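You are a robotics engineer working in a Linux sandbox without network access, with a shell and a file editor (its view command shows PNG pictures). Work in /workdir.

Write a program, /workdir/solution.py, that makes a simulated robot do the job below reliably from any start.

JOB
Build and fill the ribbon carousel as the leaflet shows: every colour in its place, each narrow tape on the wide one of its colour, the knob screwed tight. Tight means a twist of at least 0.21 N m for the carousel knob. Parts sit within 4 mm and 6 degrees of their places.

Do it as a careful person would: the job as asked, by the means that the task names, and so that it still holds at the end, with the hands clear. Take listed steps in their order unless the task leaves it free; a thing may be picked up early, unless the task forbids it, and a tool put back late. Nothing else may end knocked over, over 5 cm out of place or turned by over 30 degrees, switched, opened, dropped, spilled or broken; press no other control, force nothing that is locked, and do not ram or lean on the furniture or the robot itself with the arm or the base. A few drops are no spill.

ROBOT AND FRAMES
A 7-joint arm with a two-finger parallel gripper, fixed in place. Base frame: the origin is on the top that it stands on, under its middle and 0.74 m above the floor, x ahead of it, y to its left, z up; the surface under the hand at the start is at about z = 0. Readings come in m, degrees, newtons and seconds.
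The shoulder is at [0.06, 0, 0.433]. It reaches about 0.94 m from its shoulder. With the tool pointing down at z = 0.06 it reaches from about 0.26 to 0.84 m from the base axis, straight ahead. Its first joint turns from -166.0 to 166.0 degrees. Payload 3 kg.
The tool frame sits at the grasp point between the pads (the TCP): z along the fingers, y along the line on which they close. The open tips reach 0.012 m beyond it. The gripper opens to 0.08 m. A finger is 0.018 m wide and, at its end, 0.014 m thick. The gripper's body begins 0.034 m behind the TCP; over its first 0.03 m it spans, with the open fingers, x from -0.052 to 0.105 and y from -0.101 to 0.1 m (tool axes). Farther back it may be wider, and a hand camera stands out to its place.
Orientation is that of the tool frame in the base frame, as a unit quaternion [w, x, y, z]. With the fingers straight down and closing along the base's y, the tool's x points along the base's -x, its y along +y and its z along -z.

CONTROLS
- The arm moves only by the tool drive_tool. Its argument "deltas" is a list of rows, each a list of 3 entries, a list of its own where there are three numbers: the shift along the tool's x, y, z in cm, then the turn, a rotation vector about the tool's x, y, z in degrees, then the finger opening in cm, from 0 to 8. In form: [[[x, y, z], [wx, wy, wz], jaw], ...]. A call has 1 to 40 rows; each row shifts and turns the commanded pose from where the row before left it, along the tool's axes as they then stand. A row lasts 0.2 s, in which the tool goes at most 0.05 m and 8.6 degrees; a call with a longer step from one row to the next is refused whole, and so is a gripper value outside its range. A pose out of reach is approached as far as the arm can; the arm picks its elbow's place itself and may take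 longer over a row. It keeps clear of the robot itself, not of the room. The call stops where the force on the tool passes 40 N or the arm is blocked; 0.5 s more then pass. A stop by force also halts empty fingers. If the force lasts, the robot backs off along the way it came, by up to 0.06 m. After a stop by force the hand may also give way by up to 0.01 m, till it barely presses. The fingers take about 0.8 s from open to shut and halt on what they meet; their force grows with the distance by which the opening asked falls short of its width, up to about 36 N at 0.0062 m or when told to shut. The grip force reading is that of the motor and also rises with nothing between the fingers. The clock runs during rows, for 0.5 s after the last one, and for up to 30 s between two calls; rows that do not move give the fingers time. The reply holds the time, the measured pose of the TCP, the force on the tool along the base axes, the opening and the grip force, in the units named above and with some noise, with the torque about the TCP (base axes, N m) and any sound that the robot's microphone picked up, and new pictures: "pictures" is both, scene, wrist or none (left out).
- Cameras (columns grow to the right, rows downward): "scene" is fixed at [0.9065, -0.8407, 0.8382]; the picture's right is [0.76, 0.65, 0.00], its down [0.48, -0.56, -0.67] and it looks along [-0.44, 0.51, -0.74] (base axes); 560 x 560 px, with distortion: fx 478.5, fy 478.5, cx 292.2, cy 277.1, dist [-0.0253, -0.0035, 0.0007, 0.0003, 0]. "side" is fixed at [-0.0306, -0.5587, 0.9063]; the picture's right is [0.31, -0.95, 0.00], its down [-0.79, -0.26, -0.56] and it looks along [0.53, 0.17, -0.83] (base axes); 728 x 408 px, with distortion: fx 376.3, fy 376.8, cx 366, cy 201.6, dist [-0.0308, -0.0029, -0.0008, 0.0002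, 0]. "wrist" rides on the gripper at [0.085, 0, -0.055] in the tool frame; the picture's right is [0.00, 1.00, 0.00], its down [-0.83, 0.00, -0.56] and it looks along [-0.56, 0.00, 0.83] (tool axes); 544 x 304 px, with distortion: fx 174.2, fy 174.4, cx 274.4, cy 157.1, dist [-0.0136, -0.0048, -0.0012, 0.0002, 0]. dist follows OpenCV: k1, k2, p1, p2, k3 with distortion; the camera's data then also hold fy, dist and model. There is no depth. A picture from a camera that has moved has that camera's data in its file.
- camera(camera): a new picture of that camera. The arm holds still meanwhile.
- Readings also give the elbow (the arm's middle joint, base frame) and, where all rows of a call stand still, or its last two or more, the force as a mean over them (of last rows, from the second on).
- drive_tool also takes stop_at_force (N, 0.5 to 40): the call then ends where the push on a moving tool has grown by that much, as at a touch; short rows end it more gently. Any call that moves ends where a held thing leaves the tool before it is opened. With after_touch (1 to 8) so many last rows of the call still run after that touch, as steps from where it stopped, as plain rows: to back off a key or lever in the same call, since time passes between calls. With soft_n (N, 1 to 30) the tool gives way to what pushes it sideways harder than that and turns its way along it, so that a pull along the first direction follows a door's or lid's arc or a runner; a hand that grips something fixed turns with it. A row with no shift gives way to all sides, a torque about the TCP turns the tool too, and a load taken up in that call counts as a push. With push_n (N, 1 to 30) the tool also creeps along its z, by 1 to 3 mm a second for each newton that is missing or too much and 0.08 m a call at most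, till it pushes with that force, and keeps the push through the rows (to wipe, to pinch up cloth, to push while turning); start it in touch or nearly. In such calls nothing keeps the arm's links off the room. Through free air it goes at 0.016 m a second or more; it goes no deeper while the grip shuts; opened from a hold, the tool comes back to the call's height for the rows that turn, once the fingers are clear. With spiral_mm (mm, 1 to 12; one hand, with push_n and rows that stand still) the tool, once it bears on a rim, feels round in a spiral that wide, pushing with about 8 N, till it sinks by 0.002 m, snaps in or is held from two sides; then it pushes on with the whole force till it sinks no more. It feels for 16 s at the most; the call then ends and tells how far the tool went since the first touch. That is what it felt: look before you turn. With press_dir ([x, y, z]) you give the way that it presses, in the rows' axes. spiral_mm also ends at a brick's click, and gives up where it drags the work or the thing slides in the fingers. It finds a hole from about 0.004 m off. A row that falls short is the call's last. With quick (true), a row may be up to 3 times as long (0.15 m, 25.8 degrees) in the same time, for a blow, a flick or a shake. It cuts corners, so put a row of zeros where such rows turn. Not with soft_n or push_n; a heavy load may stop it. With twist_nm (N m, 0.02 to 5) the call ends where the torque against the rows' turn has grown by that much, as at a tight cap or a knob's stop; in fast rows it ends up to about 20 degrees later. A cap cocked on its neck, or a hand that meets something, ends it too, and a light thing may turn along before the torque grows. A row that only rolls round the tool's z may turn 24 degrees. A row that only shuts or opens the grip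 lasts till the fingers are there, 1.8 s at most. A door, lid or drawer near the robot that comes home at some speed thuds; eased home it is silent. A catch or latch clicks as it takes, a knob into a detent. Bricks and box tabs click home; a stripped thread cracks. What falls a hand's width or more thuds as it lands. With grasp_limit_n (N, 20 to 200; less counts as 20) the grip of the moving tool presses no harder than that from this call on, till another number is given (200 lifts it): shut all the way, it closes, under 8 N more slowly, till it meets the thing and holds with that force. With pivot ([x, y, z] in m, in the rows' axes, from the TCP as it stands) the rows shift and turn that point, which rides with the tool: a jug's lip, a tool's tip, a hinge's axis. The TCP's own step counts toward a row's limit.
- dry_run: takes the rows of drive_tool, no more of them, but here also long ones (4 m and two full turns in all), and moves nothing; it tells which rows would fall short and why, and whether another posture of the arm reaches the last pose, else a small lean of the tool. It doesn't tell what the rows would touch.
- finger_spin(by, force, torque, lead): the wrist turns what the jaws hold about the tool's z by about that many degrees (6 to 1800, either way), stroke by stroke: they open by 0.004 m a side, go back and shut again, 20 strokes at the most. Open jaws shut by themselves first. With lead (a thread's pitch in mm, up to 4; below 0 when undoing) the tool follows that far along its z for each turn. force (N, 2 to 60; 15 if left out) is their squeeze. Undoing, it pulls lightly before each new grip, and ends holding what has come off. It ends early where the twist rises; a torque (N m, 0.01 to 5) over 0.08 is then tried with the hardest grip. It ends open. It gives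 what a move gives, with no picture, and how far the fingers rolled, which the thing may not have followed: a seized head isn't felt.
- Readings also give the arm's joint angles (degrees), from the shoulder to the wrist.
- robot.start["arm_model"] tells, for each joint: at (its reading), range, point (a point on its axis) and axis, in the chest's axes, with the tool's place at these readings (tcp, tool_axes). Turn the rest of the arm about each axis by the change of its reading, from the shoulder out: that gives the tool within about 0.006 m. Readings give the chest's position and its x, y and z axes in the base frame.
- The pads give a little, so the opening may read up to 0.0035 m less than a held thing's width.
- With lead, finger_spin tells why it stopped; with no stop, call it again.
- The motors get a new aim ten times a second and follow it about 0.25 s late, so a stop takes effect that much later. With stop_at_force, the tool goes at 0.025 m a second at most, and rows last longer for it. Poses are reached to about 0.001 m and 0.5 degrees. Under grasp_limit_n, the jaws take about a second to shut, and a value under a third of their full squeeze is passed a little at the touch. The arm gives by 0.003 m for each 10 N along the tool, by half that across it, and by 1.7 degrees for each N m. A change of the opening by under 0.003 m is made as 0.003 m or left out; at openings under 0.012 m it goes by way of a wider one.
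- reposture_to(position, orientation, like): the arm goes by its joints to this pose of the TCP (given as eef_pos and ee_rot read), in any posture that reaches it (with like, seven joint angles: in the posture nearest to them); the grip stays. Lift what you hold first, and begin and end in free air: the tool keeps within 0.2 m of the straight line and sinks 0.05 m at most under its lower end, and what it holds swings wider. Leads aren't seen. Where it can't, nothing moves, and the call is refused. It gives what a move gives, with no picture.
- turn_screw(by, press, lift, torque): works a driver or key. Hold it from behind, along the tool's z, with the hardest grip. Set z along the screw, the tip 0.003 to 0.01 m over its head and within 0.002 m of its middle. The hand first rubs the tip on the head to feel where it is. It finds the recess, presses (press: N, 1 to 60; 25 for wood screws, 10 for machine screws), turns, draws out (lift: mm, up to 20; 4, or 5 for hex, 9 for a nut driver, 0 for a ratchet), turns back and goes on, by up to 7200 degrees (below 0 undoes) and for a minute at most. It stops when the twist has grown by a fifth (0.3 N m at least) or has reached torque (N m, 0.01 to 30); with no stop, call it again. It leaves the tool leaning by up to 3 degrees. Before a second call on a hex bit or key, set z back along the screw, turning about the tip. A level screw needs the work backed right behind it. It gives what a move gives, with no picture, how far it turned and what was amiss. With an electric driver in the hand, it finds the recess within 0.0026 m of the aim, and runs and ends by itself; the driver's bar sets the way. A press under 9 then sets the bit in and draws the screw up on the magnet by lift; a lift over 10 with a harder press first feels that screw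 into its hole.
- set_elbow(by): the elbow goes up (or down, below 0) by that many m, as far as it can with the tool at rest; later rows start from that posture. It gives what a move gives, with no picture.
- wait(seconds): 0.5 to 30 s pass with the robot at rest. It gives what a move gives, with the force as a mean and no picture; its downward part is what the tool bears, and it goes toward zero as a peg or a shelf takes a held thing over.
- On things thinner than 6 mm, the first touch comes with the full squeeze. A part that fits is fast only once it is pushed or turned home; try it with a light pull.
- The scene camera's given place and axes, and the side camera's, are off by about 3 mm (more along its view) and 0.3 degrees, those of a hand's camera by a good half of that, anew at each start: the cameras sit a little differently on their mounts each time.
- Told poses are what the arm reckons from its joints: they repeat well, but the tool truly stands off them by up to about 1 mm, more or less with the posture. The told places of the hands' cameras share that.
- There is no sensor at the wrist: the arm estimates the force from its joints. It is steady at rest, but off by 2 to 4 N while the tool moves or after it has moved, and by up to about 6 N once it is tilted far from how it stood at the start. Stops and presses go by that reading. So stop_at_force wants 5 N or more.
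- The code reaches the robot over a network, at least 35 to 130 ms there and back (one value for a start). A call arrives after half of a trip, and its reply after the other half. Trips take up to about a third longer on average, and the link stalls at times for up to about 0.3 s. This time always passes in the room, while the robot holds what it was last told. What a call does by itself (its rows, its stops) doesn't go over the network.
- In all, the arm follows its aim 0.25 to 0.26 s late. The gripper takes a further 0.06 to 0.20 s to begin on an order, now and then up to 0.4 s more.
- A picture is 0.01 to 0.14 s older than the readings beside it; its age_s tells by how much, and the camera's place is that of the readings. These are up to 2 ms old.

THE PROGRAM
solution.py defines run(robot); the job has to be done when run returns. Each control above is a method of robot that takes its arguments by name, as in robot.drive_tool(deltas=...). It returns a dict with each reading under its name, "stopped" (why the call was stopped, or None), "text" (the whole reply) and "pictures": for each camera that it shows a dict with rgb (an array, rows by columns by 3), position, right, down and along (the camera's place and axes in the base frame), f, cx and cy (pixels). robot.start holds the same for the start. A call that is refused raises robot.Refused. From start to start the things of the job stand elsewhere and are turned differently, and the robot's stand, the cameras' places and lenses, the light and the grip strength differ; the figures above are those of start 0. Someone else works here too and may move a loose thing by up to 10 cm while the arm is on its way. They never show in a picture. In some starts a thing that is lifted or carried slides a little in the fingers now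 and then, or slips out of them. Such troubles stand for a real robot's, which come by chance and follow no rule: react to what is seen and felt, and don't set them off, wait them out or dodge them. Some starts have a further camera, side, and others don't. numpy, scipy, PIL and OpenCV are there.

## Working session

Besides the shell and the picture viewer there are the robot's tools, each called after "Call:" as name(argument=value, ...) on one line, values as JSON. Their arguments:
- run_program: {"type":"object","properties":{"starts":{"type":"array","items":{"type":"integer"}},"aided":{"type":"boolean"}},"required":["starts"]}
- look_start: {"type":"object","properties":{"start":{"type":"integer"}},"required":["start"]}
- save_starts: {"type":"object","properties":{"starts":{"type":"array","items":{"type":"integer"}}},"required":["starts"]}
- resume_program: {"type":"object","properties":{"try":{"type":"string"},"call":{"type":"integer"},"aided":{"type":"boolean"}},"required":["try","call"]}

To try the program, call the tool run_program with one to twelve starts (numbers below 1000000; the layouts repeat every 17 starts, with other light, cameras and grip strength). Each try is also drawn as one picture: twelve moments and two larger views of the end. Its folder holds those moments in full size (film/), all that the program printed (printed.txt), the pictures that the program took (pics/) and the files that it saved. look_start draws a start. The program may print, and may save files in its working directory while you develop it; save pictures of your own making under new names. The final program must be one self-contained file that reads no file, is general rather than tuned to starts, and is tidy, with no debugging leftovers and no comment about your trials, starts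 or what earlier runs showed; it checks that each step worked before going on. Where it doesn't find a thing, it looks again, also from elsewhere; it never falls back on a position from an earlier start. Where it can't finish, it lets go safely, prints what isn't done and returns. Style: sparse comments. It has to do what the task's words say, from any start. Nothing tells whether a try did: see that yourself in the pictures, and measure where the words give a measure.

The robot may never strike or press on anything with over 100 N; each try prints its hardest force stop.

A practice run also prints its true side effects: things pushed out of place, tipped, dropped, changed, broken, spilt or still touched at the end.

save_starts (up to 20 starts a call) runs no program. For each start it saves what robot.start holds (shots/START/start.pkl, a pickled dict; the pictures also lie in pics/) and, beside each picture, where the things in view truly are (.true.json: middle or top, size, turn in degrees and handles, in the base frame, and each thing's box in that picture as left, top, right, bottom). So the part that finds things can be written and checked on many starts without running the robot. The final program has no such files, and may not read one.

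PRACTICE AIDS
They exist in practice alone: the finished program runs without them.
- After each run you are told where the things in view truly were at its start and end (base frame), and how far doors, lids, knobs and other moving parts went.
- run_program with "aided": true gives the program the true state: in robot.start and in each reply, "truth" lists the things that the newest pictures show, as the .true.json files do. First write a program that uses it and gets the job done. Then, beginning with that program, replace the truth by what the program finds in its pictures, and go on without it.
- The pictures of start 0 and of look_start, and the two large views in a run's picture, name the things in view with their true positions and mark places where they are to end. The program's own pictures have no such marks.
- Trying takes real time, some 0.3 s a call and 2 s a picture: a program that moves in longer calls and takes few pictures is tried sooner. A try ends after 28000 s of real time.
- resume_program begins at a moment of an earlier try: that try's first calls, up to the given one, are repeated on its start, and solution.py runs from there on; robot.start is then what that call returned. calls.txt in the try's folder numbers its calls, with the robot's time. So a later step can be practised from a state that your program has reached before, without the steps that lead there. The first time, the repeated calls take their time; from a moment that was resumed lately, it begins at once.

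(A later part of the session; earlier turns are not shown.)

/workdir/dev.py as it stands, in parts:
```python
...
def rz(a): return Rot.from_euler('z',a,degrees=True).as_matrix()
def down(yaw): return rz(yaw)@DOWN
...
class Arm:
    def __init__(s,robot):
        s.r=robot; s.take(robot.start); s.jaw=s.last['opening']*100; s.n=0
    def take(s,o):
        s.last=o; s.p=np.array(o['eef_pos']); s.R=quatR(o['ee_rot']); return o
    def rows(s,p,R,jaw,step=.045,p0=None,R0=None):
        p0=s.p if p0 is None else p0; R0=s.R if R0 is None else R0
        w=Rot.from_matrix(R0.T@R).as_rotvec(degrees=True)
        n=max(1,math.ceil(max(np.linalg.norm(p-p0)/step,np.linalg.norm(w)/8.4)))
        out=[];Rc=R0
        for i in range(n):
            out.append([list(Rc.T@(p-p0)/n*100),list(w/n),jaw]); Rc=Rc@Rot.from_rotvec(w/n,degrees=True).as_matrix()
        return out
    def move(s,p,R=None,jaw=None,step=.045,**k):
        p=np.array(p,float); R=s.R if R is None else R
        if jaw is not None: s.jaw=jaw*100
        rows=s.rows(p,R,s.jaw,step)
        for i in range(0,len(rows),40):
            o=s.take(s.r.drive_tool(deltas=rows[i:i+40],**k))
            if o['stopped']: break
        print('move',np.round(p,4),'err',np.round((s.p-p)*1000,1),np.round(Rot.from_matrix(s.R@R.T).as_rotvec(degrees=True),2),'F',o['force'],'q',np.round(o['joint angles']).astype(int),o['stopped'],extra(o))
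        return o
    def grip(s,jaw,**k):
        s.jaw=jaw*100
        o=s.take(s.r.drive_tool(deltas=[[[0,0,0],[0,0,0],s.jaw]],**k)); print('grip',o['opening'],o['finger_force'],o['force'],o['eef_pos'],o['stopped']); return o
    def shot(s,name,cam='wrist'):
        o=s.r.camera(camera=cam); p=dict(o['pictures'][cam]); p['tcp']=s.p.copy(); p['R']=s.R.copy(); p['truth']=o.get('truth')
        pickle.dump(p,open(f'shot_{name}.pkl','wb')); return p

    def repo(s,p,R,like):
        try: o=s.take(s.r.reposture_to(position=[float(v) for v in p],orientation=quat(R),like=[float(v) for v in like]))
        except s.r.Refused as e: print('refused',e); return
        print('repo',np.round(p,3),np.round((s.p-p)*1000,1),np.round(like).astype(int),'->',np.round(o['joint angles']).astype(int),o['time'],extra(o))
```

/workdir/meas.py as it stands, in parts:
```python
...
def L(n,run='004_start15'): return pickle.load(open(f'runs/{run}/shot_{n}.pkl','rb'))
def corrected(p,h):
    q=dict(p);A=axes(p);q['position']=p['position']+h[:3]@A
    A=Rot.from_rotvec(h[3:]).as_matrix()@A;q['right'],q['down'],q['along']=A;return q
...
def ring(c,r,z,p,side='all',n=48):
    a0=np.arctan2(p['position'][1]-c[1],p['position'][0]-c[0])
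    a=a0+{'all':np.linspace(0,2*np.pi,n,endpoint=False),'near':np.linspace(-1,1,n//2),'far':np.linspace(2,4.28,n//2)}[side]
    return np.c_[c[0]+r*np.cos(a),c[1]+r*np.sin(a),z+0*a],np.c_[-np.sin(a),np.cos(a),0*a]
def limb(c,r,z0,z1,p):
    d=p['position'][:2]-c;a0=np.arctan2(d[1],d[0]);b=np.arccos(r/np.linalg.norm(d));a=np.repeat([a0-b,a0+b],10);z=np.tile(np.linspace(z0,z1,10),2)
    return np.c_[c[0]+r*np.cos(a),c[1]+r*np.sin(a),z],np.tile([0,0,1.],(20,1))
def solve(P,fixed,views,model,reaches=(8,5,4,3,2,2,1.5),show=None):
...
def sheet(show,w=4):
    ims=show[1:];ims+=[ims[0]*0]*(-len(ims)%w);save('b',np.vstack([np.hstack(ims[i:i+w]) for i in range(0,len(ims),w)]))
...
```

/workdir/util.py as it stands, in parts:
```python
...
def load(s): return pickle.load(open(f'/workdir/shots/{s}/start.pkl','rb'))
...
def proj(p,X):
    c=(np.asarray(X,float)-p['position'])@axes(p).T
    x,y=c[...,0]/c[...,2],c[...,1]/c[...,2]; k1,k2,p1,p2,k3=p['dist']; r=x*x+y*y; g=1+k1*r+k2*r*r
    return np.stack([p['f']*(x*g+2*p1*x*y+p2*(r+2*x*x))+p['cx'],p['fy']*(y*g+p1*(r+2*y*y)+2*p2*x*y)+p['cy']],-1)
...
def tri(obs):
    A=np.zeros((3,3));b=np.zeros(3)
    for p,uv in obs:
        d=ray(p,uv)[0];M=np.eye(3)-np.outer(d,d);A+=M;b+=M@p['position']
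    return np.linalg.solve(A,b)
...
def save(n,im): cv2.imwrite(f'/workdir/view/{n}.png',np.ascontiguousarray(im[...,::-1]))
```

View /workdir/view/b.png

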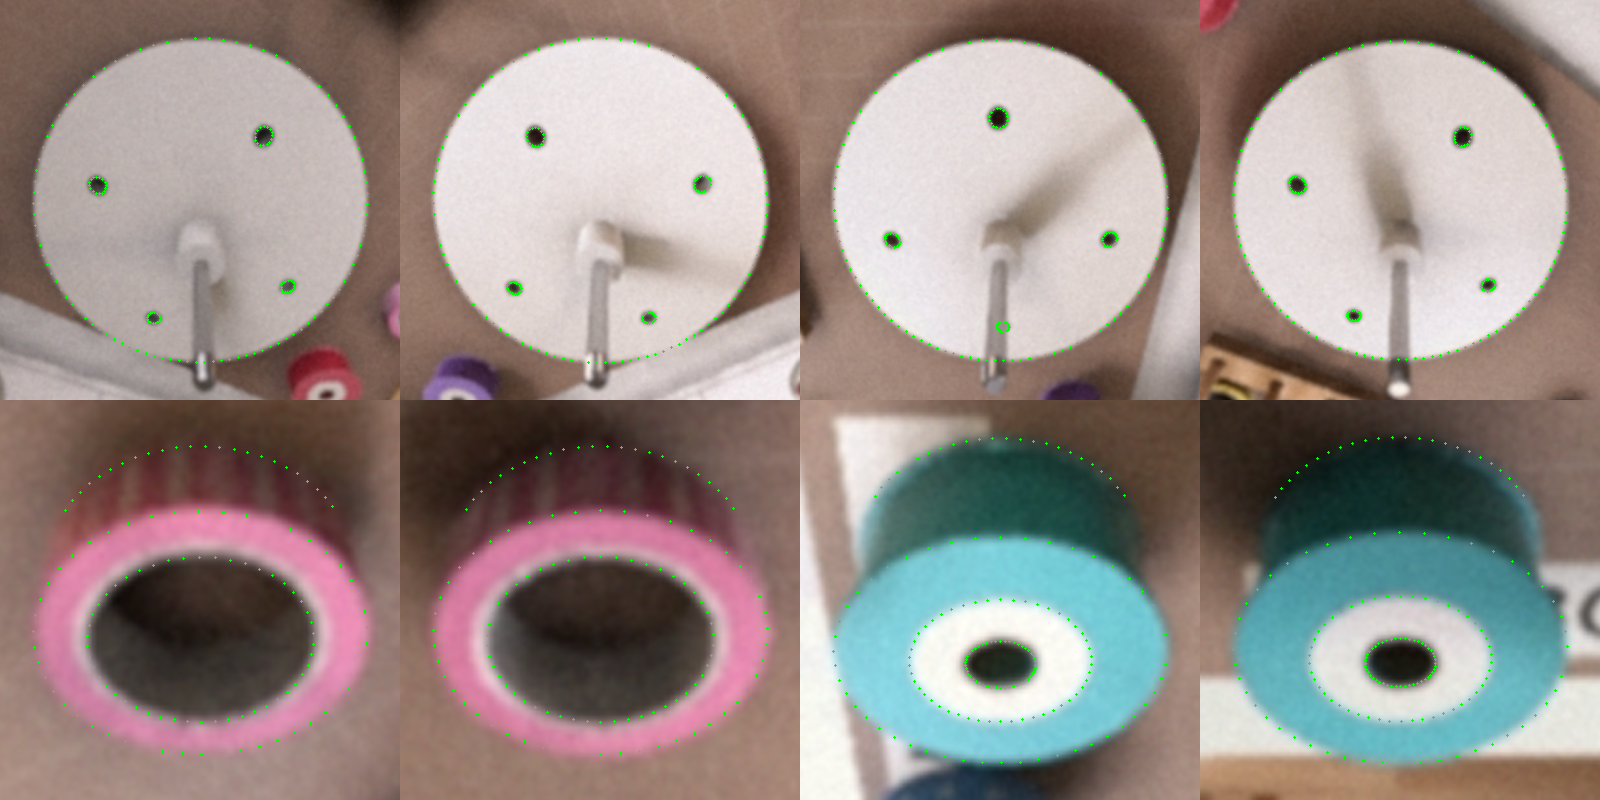

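```bash
cd /workdir; cat > meas2.py <<'E'
from meas import *
V={n:L(n) for n in ['basel-75','base105','base45','base165','base-15','base-75','basel45','basel135']}
P=pickle.load(open('view/P.pkl','rb'));P['z']=30
def base(Q,name,p):
    c=np.array([Q['x'],Q['y']])/1000;E=[ring(c,Q['R']/1e3,Q['z']/1e3,p,n=96)]
    for k in range(4):
        a=np.radians(Q['a']+90*k);E.append(ring(c+Q['d']/1e3*np.array([np.cos(a),np.sin(a)]),Q['rh']/1e3,Q['z']/1e3,p,n=16))
    return E
P=solve(P,['z'],V,base,reaches=(5,4,3,2,1.5))
H={f'h{i}':P[f'h{i}'] for i in range(6)};show=[2];C=lambda Q:np.array([Q['x'],Q['y']])/1000
def rod(Q,name,p):
    m={k:v/1e3 for k,v in Q.items()};c=C(Q)
    return [ring(c,m['rb'],m['zb'],p,'near',24),limb(c,m['rb'],.033,m['zb']-.002,p),limb(c,m['rr'],.07,.12,p),ring(c,m['rt'],m['zt'],p,'far',16)]
solve(dict(x=P['x'],y=P['y'],rb=10,zb=56,rr=4,rt=3,zt=139,**H),list(H)+['x','y','rt'],V,rod,reaches=(3,3,2,2,1.5),show=show)
def deck(Q,name,p):
    m={k:v/1e3 for k,v in Q.items()};c=C(Q);E=[ring(c,m['R'],m['z'],p,'near',n=96),ring(c,m['rhub'],m['zhub'],p),ring(c,m['rb'],m['zhub'],p,n=16),ring(c,m['rhub'],m['z'],p,'near',16)]
    for k in range(4):
        a=np.radians(Q['a']+90*k);E.append(ring(c+m['d']*np.array([np.cos(a),np.sin(a)]),m['rh'],m['z'],p,n=16))
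        a+=np.pi/4;e=c+m['dp']*np.array([np.cos(a),np.sin(a)]);E+=[ring(e,m['rt'],m['zt'],p,n=32),limb(e,m['rp'],.025,.045,p)]
    return E
solve(dict(x=299,y=-59,a=45,R=80,z=15,rhub=10,zhub=40,rb=4.5,d=62,rh=5.5,dp=52,rt=11,zt=60,rp=14,**H),H,{n:L(n) for n in ['deck_45_85','deck_0_85','deck_-90_85']},deck,reaches=(5,4,3,2,2,1.5),show=show)
def tube(Q,name,p):
    m={k:v/1e3 for k,v in Q.items()};c=C(Q);return [ring(c,m['R'],m['z'],p),ring(c,m['r'],m['z'],p,n=24),ring(c,m['R'],m['z0'],p,'near'),limb(c,m['R'],.012,.035,p)]
V={n:L(n,'005_start15') for n in [f'sleeve_{y}_{z}' for z in (45,90) for y in (135,45,-45)]}
print(tri([(corrected(V['sleeve_45_45'],np.zeros(6)),(272.8,220.6))]+[(V['sleeve_45_90'],(274,180))]))
solve(dict(x=798,y=135,R=10,r=4.3,z=42,z0=9,**H),H,V,tube,reaches=(8,6,4,3,2,1.5),show=show)
def dow(Q,name,p):
    m={k:v/1e3 for k,v in Q.items()};c=C(Q);return [ring(c,m['r'],m['z'],p,n=24),ring(c,m['R'],m['z0'],p,'near',16),limb(c,m['R'],.03,.06,p)]
solve(dict(x=612,y=7,R=5,r=3.2,z=67,z0=22,**H),H,{n:L(n,'005_start15') for n in ['dowel_-45_90','dowel_135_90','dowel_45_90']},dow,reaches=(3,3,2,1.5),show=show)
sheet(show)
def kn(n):
    a=L(n)['rgb'].astype(float);return a
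ims=[]
for n in ['knob_-100_45','knob_-45_45','knob_10_45','knob_-45_90']:
    p=L(n);u=proj(p,[.478,-.07,.027]);x,y=int(u[0]),int(u[1]);ims.append(cv2.resize(cv2.getRectSubPix(p['rgb'],(100,100),(x,y)),(400,400),interpolation=cv2.INTER_CUBIC));print(x,y)
save('a',np.clip(np.hstack(ims)*1.4,0,255).astype(np.uint8))
E
python3 meas2.py
```

```text
mad 0.168 {'x': 518.66, 'y': 132.69, 'a': 45.09, 'R': 92.48, 'rh': 4.26, 'd': 62.08, 'h0': 0.12, 'h1': -0.15, 'h2': 0.35, 'h3': 0.09, 'h4': -0.06, 'h5': -0.15}
mad 0.239 {'rb': 11.91, 'zb': 62.0, 'rr': 3.93, 'zt': 138.35}
mad 0.254 {'x': 299.79, 'y': -58.18, 'a': 45.07, 'R': 80.16, 'z': 14.68, 'rhub': 7.77, 'zhub': 40.26, 'rb': 7.78, 'd': 62.03, 'rh': 5.54, 'dp': 54.05, 'rt': 12.05, 'zt': 59.69, 'rp': 14.39}
[0.81882928 0.15851132 0.01521463]
mad 0.302 {'x': 793.85, 'y': 134.54, 'R': 7.43, 'r': 7.52, 'z': 42.4, 'z0': 6.53}
mad 0.263 {'x': 611.94, 'y': 7.45, 'R': 4.59, 'r': 3.02, 'z': 66.63, 'z0': 22.88}
302 179
314 203
293 222
304 163
```

View /workdir/view/b.png

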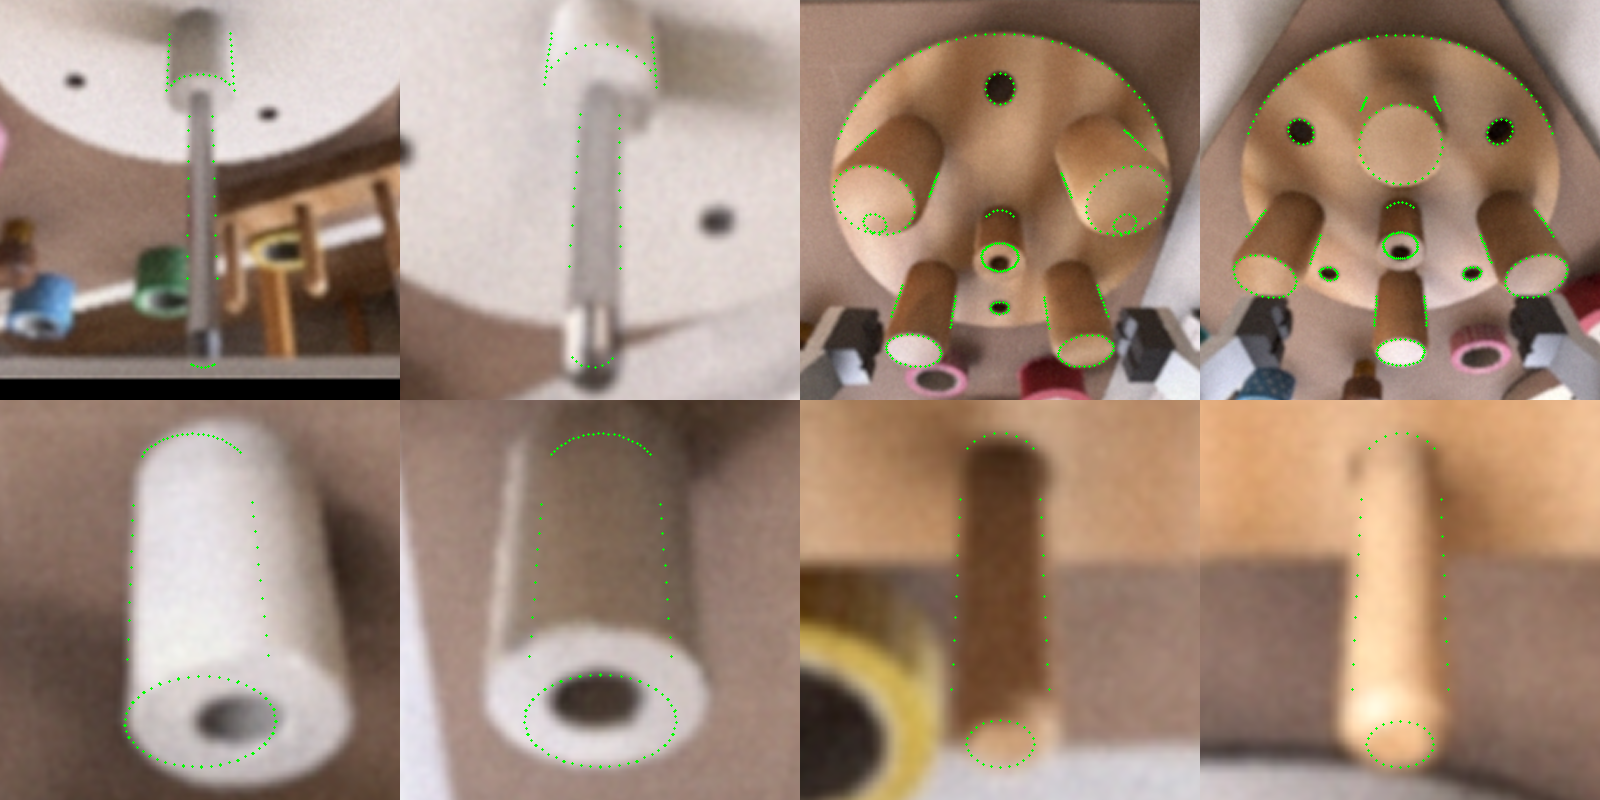

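View /workdir/view/a.png

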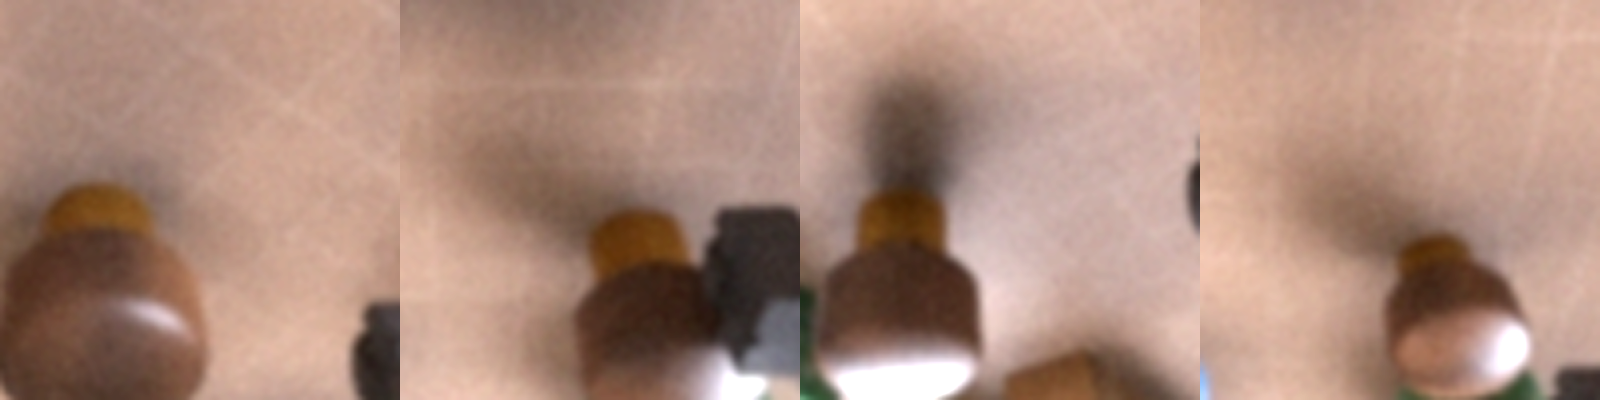

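```bash
cd /workdir
python3 - <<'E'
s=open('dev.py').read()
s=s.replace("s.jaw=s.last['opening']*100; s.n=0","s.jaw=s.last['opening']*100; s.n=0; s.cp=s.p.copy(); s.cR=s.R.copy()")
s=s.replace("p0=s.p if p0 is None else p0; R0=s.R if R0 is None else R0","p0=s.cp; R0=s.cR")
s=s.replace("R=s.R if R is None else R","R=s.cR if R is None else R")
s=s.replace("        print('move',","        s.cp,s.cR=(s.p.copy(),s.R.copy()) if o['stopped'] or 'out of reach' in o['text'] else (p,R)\n        print('move',")
s=s.replace("        print('repo',","        s.cp,s.cR=np.array(p,float),R\n        print('repo',")
open('dev.py','w').write(s)
E
cat > solution.py <<'E'
import sys; sys.path.insert(0,'/workdir')
from dev import *
def run(robot):
    a=Arm(robot)
    sc=robot.start['pictures']['scene']; print(sc['position'],sc['along'])
    c=sc['position']; d=np.array([.55,.0,.45])
    P=np.array([.6,-.15,.42])
    y0=np.degrees(np.arctan2(*(c-P)[1::-1]))
    for k,y in enumerate((0,90,180)):
        a.move(P,down(y0+y)); a.shot(f'hand{k}','scene')
    a.move([.612,.007,.25],down(45)); a.move([.612,.007,.14],down(-45))
    for sg in (1,-1):
        out=[]
        for i in range(12):
            o=a.take(robot.drive_tool(deltas=[[[.02*sg,0,0],[0,0,0],8]])); out.append(np.round((a.p-[.612,.007,.14])@a.cR*1000,1).tolist())
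        print(out)
    a.move([.612,.007,.059],jaw=.03); a.shot('pre')
    a.grip(0); a.move([.612,.007,.12]); a.shot('held'); a.shot('held_s','scene')
    B=np.array([.5187,.1327,0]); H=B+rz(-45)@[.062,0,0]
    a.move(H+[0,0,.12],down(135)); a.move(H+[0,0,.087]); a.shot('over')
    a.move(H+[0,0,.05],stop_at_force=8); print(a.last['text']); a.shot('in1')
    a.move(a.p-[0,0,.02],stop_at_force=20); print(a.last['text']); a.shot('in2')
    a.grip(.03); a.move(H+[0,0,.12]); o=a.shot('after'); print([t for t in o['truth'] if 'dowel' in t['name']])
E
```

```text
(no output)
```

Call:
run_program(starts=[15], aided=true)

```text
start 15: the program ran to its end; ended at 46 s after 48 calls; force stops 0; side effects: none; picture: runs/006_start15/film.png
truly, at the start (base frame, m): spool dowel middle [0.58, -0.025, 0.038], turned 45.0 degrees; ribbon spool middle [0.374, 0.073, 0.022], turned 178.0 degrees; spool dowel middle [0.612, 0.007, 0.038], turned 45.0 degrees; ribbon spool middle [0.591, 0.286, 0.022], turned 48.0 degrees; spool dowel middle [0.644, 0.039, 0.038], turned 45.0 degrees; ribbon spool middle [0.629, 0.419, 0.019], turned 126.0 degrees; spool dowel middle [0.676, 0.07, 0.038], turned 45.0 degrees; ribbon spool middle [0.415, -0.233, 0.022], turned 59.0 degrees; carousel deck middle [0.299, -0.059, 0.035], turned 45.0 degrees; wide washi tape roll middle [0.783, 0.345, 0.022], turned -70.0 degrees; narrow washi tape roll middle [0.423, 0.001, 0.017], turned -154.0 degrees; wide washi tape roll middle [0.484, -0.176, 0.022], turned 17.0 degrees; narrow washi tape roll middle [0.731, 0.222, 0.017], turned 130.0 degrees; wide washi tape roll middle [0.807, 0.249, 0.022], turned 93.0 degrees; narrow washi tape roll middle [0.622, -0.048,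 0.017], turned 122.0 degrees; wide washi tape roll middle [0.563, -0.112, 0.022], turned -13.0 degrees
truly, at the end (base frame, m): spool dowel middle [0.58, -0.025, 0.038], turned 45.0 degrees; ribbon spool middle [0.374, 0.073, 0.022], turned 178.0 degrees; spool dowel middle [0.562, 0.089, 0.044], turned -135.0 degrees; ribbon spool middle [0.591, 0.286, 0.022], turned 48.0 degrees; spool dowel middle [0.644, 0.039, 0.038], turned 45.0 degrees; ribbon spool middle [0.629, 0.419, 0.019], turned 126.0 degrees; spool dowel middle [0.676, 0.07, 0.038], turned 45.0 degrees; ribbon spool middle [0.415, -0.233, 0.022], turned 59.0 degrees; carousel deck middle [0.299, -0.059, 0.035], turned 45.0 degrees; wide washi tape roll middle [0.783, 0.345, 0.022], turned -70.0 degrees; narrow washi tape roll middle [0.423, 0.001, 0.017], turned -154.0 degrees; wide washi tape roll middle [0.484, -0.176, 0.022], turned 17.0 degrees; narrow washi tape roll middle [0.731, 0.222, 0.017], turned 130.0 degrees; wide washi tape roll middle [0.807, 0.249, 0.022], turned 93.0 degrees; narrow washi tape roll middle [0.622, -0.048, 0.017], turned 122.0 degrees; wide washi tape roll middle [0.563, -0.112, 0.022], turned -13.0 degrees
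as far along as the tool got ["stopped in row 1: the force on the tool changed by as much as was asked; the commanded pose now lies on the row's line, as far along as the tool got"]
time: 42.5
eef_pos: [0.563, 0.0889, 0.065]
ee_rot: [0.0, 0.924, -0.382, 0.0]
force: [0.2, 1.2, 2.2]
ft_torque: [0.0, 0.02, 0.24]
opening: 0.0095
finger_force: 20.1
joint angles: [-3.4, 39.2, 9.5, 128.4, -25.4, 14.0, -106.4]
elbow: [0.3229, -0.0019, 0.6259]
joints allow a turn about the tool's z of: [290.0, -130.0]
chest position: [0.0001, -0.0001, 0.433]
chest axes: [[1.0, 0.0, 0.0], [0.0, 1.0, 0.0], [0.0, 0.0, 1.0]]
stopped in row 1: the force on the tool changed by as much as was asked; the commanded pose now lies on the row's line, as far along as the tool got
move [0.563  0.0889 0.045 ] err [ 0.7 -0.2 16. ] [0. 0. 0.] F [-1.8, 1.3, 0.8] q [  -3   40    9  128  -26   14 -106] stopped in row 1: the force on the tool changed by as much as was asked; the commanded pose now lies on the row's line, as far along as the tool got ["stopped in row 1: the force on the tool changed by as much as was asked; the commanded pose now lies on the row's line, as far along as the tool got"]
time: 43.8
eef_pos: [0.5637, 0.0887, 0.061]
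ee_rot: [0.0, 0.924, -0.382, 0.0]
force: [-1.8, 1.3, 0.8]
ft_torque: [-0.03, -0.18, 0.06]
opening: 0.0095
finger_force: 20.0
joint angles: [-3.3, 39.9, 9.3, 127.9, -25.7, 13.9, -106.2]
elbow: [0.326, -0.002, 0.6229]
joints allow a turn about the tool's z of: [290.0, -130.0]
chest position: [0.0001, -0.0001, 0.433]
chest axes: [[1.0, 0.0, 0.0], [0.0, 1.0, 0.0], [0.0, 0.0, 1.0]]
stopped in row 1: the force on the tool changed by as much as was asked; the commanded pose now lies on the row's line, as far along as the tool got
grip 0.0305 0.0 [-1.4, 1.4, 1.9] [0.5627, 0.0888, 0.0618] None
move [0.5625 0.0889 0.12  ] err [-1.3 -0.7  0. ] [0. 0. 0.] F [-0.3, 2.8, 1.3] q [  -8   31   14  132  -23   19 -109] None []
[{'name': 'spool dowel', 'centre': [0.58, -0.025, 0.038], 'size': [0.01, 0.01, 0.058], 'yaw': 45.0, 'tilt': 0, 'foot_top_z': [0.009, 0.067]}, {'name': 'spool dowel', 'centre': [0.562, 0.089, 0.044], 'size': [0.01, 0.01, 0.058], 'yaw': -135.0, 'tilt': 0, 'foot_top_z': [0.015, 0.073]}, {'name': 'spool dowel', 'centre': [0.644, 0.039, 0.038], 'size': [0.01, 0.01, 0.058], 'yaw': 45.0, 'tilt': 0, 'foot_top_z': [0.009, 0.067]}, {'name': 'spool dowel', 'centre': [0.676, 0.07, 0.038], 'size': [0.01, 0.01, 0.058], 'yaw': 45.0, 'tilt': 0, 'foot_top_z': [0.009, 0.067]}]
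```

```bash
cd /workdir; sed 's/  */ /g' runs/006_start15/printed.txt | grep -v "^chest\|^elbow\|^joint\|^time\|^ee_rot" | cut -c1-420; python3 -c "
from meas import *
R='006_start15';ims=[]
for k in range(3):
    p=L(f'hand{k}',R);u=proj(p,p['tcp']+[0,0,.06]);print(u,np.linalg.norm(p['tcp']-p['position']));ims.append(cv2.resize(cv2.getRectSubPix(p['rgb'],(200,200),tuple(u)),(400,400),interpolation=cv2.INTER_CUBIC))
p=L('held_s',R);u=proj(p,p['tcp']);ims.append(cv2.resize(cv2.getRectSubPix(p['rgb'],(100,100),tuple(u)),(400,400),interpolation=cv2.INTER_CUBIC))
for n in ['held','over','in2','after']: ims.append(cv2.resize(cv2.getRectSubPix(L(n,R)['rgb'],(130,130),(274,200)),(400,400),interpolation=cv2.INTER_CUBIC))
sheet([0]+ims)"
```

```text
[ 0.51 -0.9865 0.8394] [ 0.0628 0.8084 -0.5852]
move [ 0.6 -0.15 0.42] err [ 0.3 -0.5 -0.6] [ 0.25 0.07 -0.34] F [-1.1, 1.4, -0.2] q [ 4 3 -20 117 1 61 80] None []
move [ 0.6 -0.15 0.42] err [ 0.1 -0.1 -0.1] [ 0.11 -0.12 0.18] F [-1.3, 2.1, 0.8] q [ 1 3 -17 117 1 60 -10] None []
move [ 0.6 -0.15 0.42] err [-0.1 0.2 -0.3] [ 0.15 -0.17 -0.02] F [-2.0, 1.6, 0.0] q [ -2 3 -14 117 1 60 -100] None []
move [0.612 0.007 0.25 ] err [-0.4 0. 0. ] [-0.32 -0.13 -0.33] F [-0.1, -0.4, 0.6] q [ 13 16 -12 127 5 37 -48] None []
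move [0.612 0.007 0.14 ] err [ 0.5 -0.3 0.4] [ 0.06 -0.15 -0.03] F [-1.2, 1.3, 0.5] q [ 25 33 -22 124 27 27 27] None []
[[-0.4, 0.1, -0.3], [-0.3, -0.0, -0.3], [-0.3, -0.0, -0.3], [0.6, 0.0, 0.0], [0.5, -0.1, 0.1], [0.5, -0.1, 0.0], [0.5, -0.1, 0.1], [2.1, 0.1, 0.1], [1.2, -0.2, 0.1], [1.2, -0.2, 0.1], [1.2, -0.2, 0.1], [1.9, 0.8, 0.2]]
[[1.8, 0.7, 0.2], [1.8, 0.7, 0.2], [1.3, -0.4, 0.2], [1.4, -0.3, 0.2], [1.4, -0.3, 0.2], [1.4, -0.3, 0.2], [1.4, -0.3, 0.2], [0.6, 0.5, 0.3], [0.7, 0.4, 0.3], [0.6, 0.5, 0.2], [-0.1, -0.1, 0.2], [-0.1, -0.1, 0.2]]
move [0.612 0.007 0.059] err [0.6 0.3 0.2] [ 0.17 -0.19 0.23] F [-0.9, 1.2, 1.0] q [ 19 44 -15 119 32 20 23] None []
grip 0.0095 19.7 [-0.7, 1.5, 0.5] [0.6122, 0.0072, 0.0591] None
move [0.612 0.007 0.12 ] err [-0.3 0.2 0.5] [ 0.17 -0.19 0.23] F [-0.4, 1.0, 1.0] q [ 23 36 -20 123 28 25 26] None []
move [0.5625 0.0889 0.12 ] err [0.9 0. 0.3] [ 0. 0. -0.18] F [-0.1, 2.1, 1.7] q [ -7 31 14 132 -22 19 -109] None []
move [0.5625 0.0889 0.087 ] err [ 0.1 -0.5 0. ] [ 0. 0. -0.39] F [-0.9, 2.0, 1.1] q [ -5 36 11 130 -24 16 -107] None []
move [0.5625 0.0889 0.05 ] err [ 0.5 0. 15. ] [0. 0. 0.08] F [0.2, 1.2, 2.2] q [ -3 39 10 128 -25 14 -106] stopped in row 1: the force on the tool changed by as much as was asked; the commanded pose now lies on the row's line, as far along as the tool got ["stopped in row 1: the force on the tool changed by as much as was asked; the commanded pose now lies on the row's line, as far along as the tool got"]
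eef_pos: [0.563, 0.0889, 0.065]
force: [0.2, 1.2, 2.2]
ft_torque: [0.0, 0.02, 0.24]
opening: 0.0095
finger_force: 20.1
stopped in row 1: the force on the tool changed by as much as was asked; the commanded pose now lies on the row's line, as far along as the tool got
move [0.563 0.0889 0.045 ] err [ 0.7 -0.2 16. ] [0. 0. 0.] F [-1.8, 1.3, 0.8] q [ -3 40 9 128 -26 14 -106] stopped in row 1: the force on the tool changed by as much as was asked; the commanded pose now lies on the row's line, as far along as the tool got ["stopped in row 1: the force on the tool changed by as much as was asked; the commanded pose now lies on the row's line, as far along as the tool got"]
eef_pos: [0.5637, 0.0887, 0.061]
force: [-1.8, 1.3, 0.8]
ft_torque: [-0.03, -0.18, 0.06]
opening: 0.0095
finger_force: 20.0
stopped in row 1: the force on the tool changed by as much as was asked; the commanded pose now lies on the row's line, as far along as the tool got
grip 0.0305 0.0 [-1.4, 1.4, 1.9] [0.5627, 0.0888, 0.0618] None
move [0.5625 0.0889 0.12 ] err [-1.3 -0.7 0. ] [0. 0. 0.] F [-0.3, 2.8, 1.3] q [ -8 31 14 132 -23 19 -109] None []
[{'name': 'spool dowel', 'centre': [0.58, -0.025, 0.038], 'size': [0.01, 0.01, 0.058], 'yaw': 45.0, 'tilt': 0, 'foot_top_z': [0.009, 0.067]}, {'name': 'spool dowel', 'centre': [0.562, 0.089, 0.044], 'size': [0.01, 0.01, 0.058], 'yaw': -135.0, 'tilt': 0, 'foot_top_z': [0.015, 0.073]}, {'name': 'spool dowel', 'centre': [0.644, 0.039, 0.038], 'size': [0.01, 0.01, 0.058], 'yaw': 45.0, 'tilt': 0, 'foot_top_z': [0.009, 0.0
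[313.44288079 109.34960848] 0.9399202572559016
[313.24904862 108.82628665] 0.9400336270580963
[313.05416752 108.88828046] 0.9403706662800578
```

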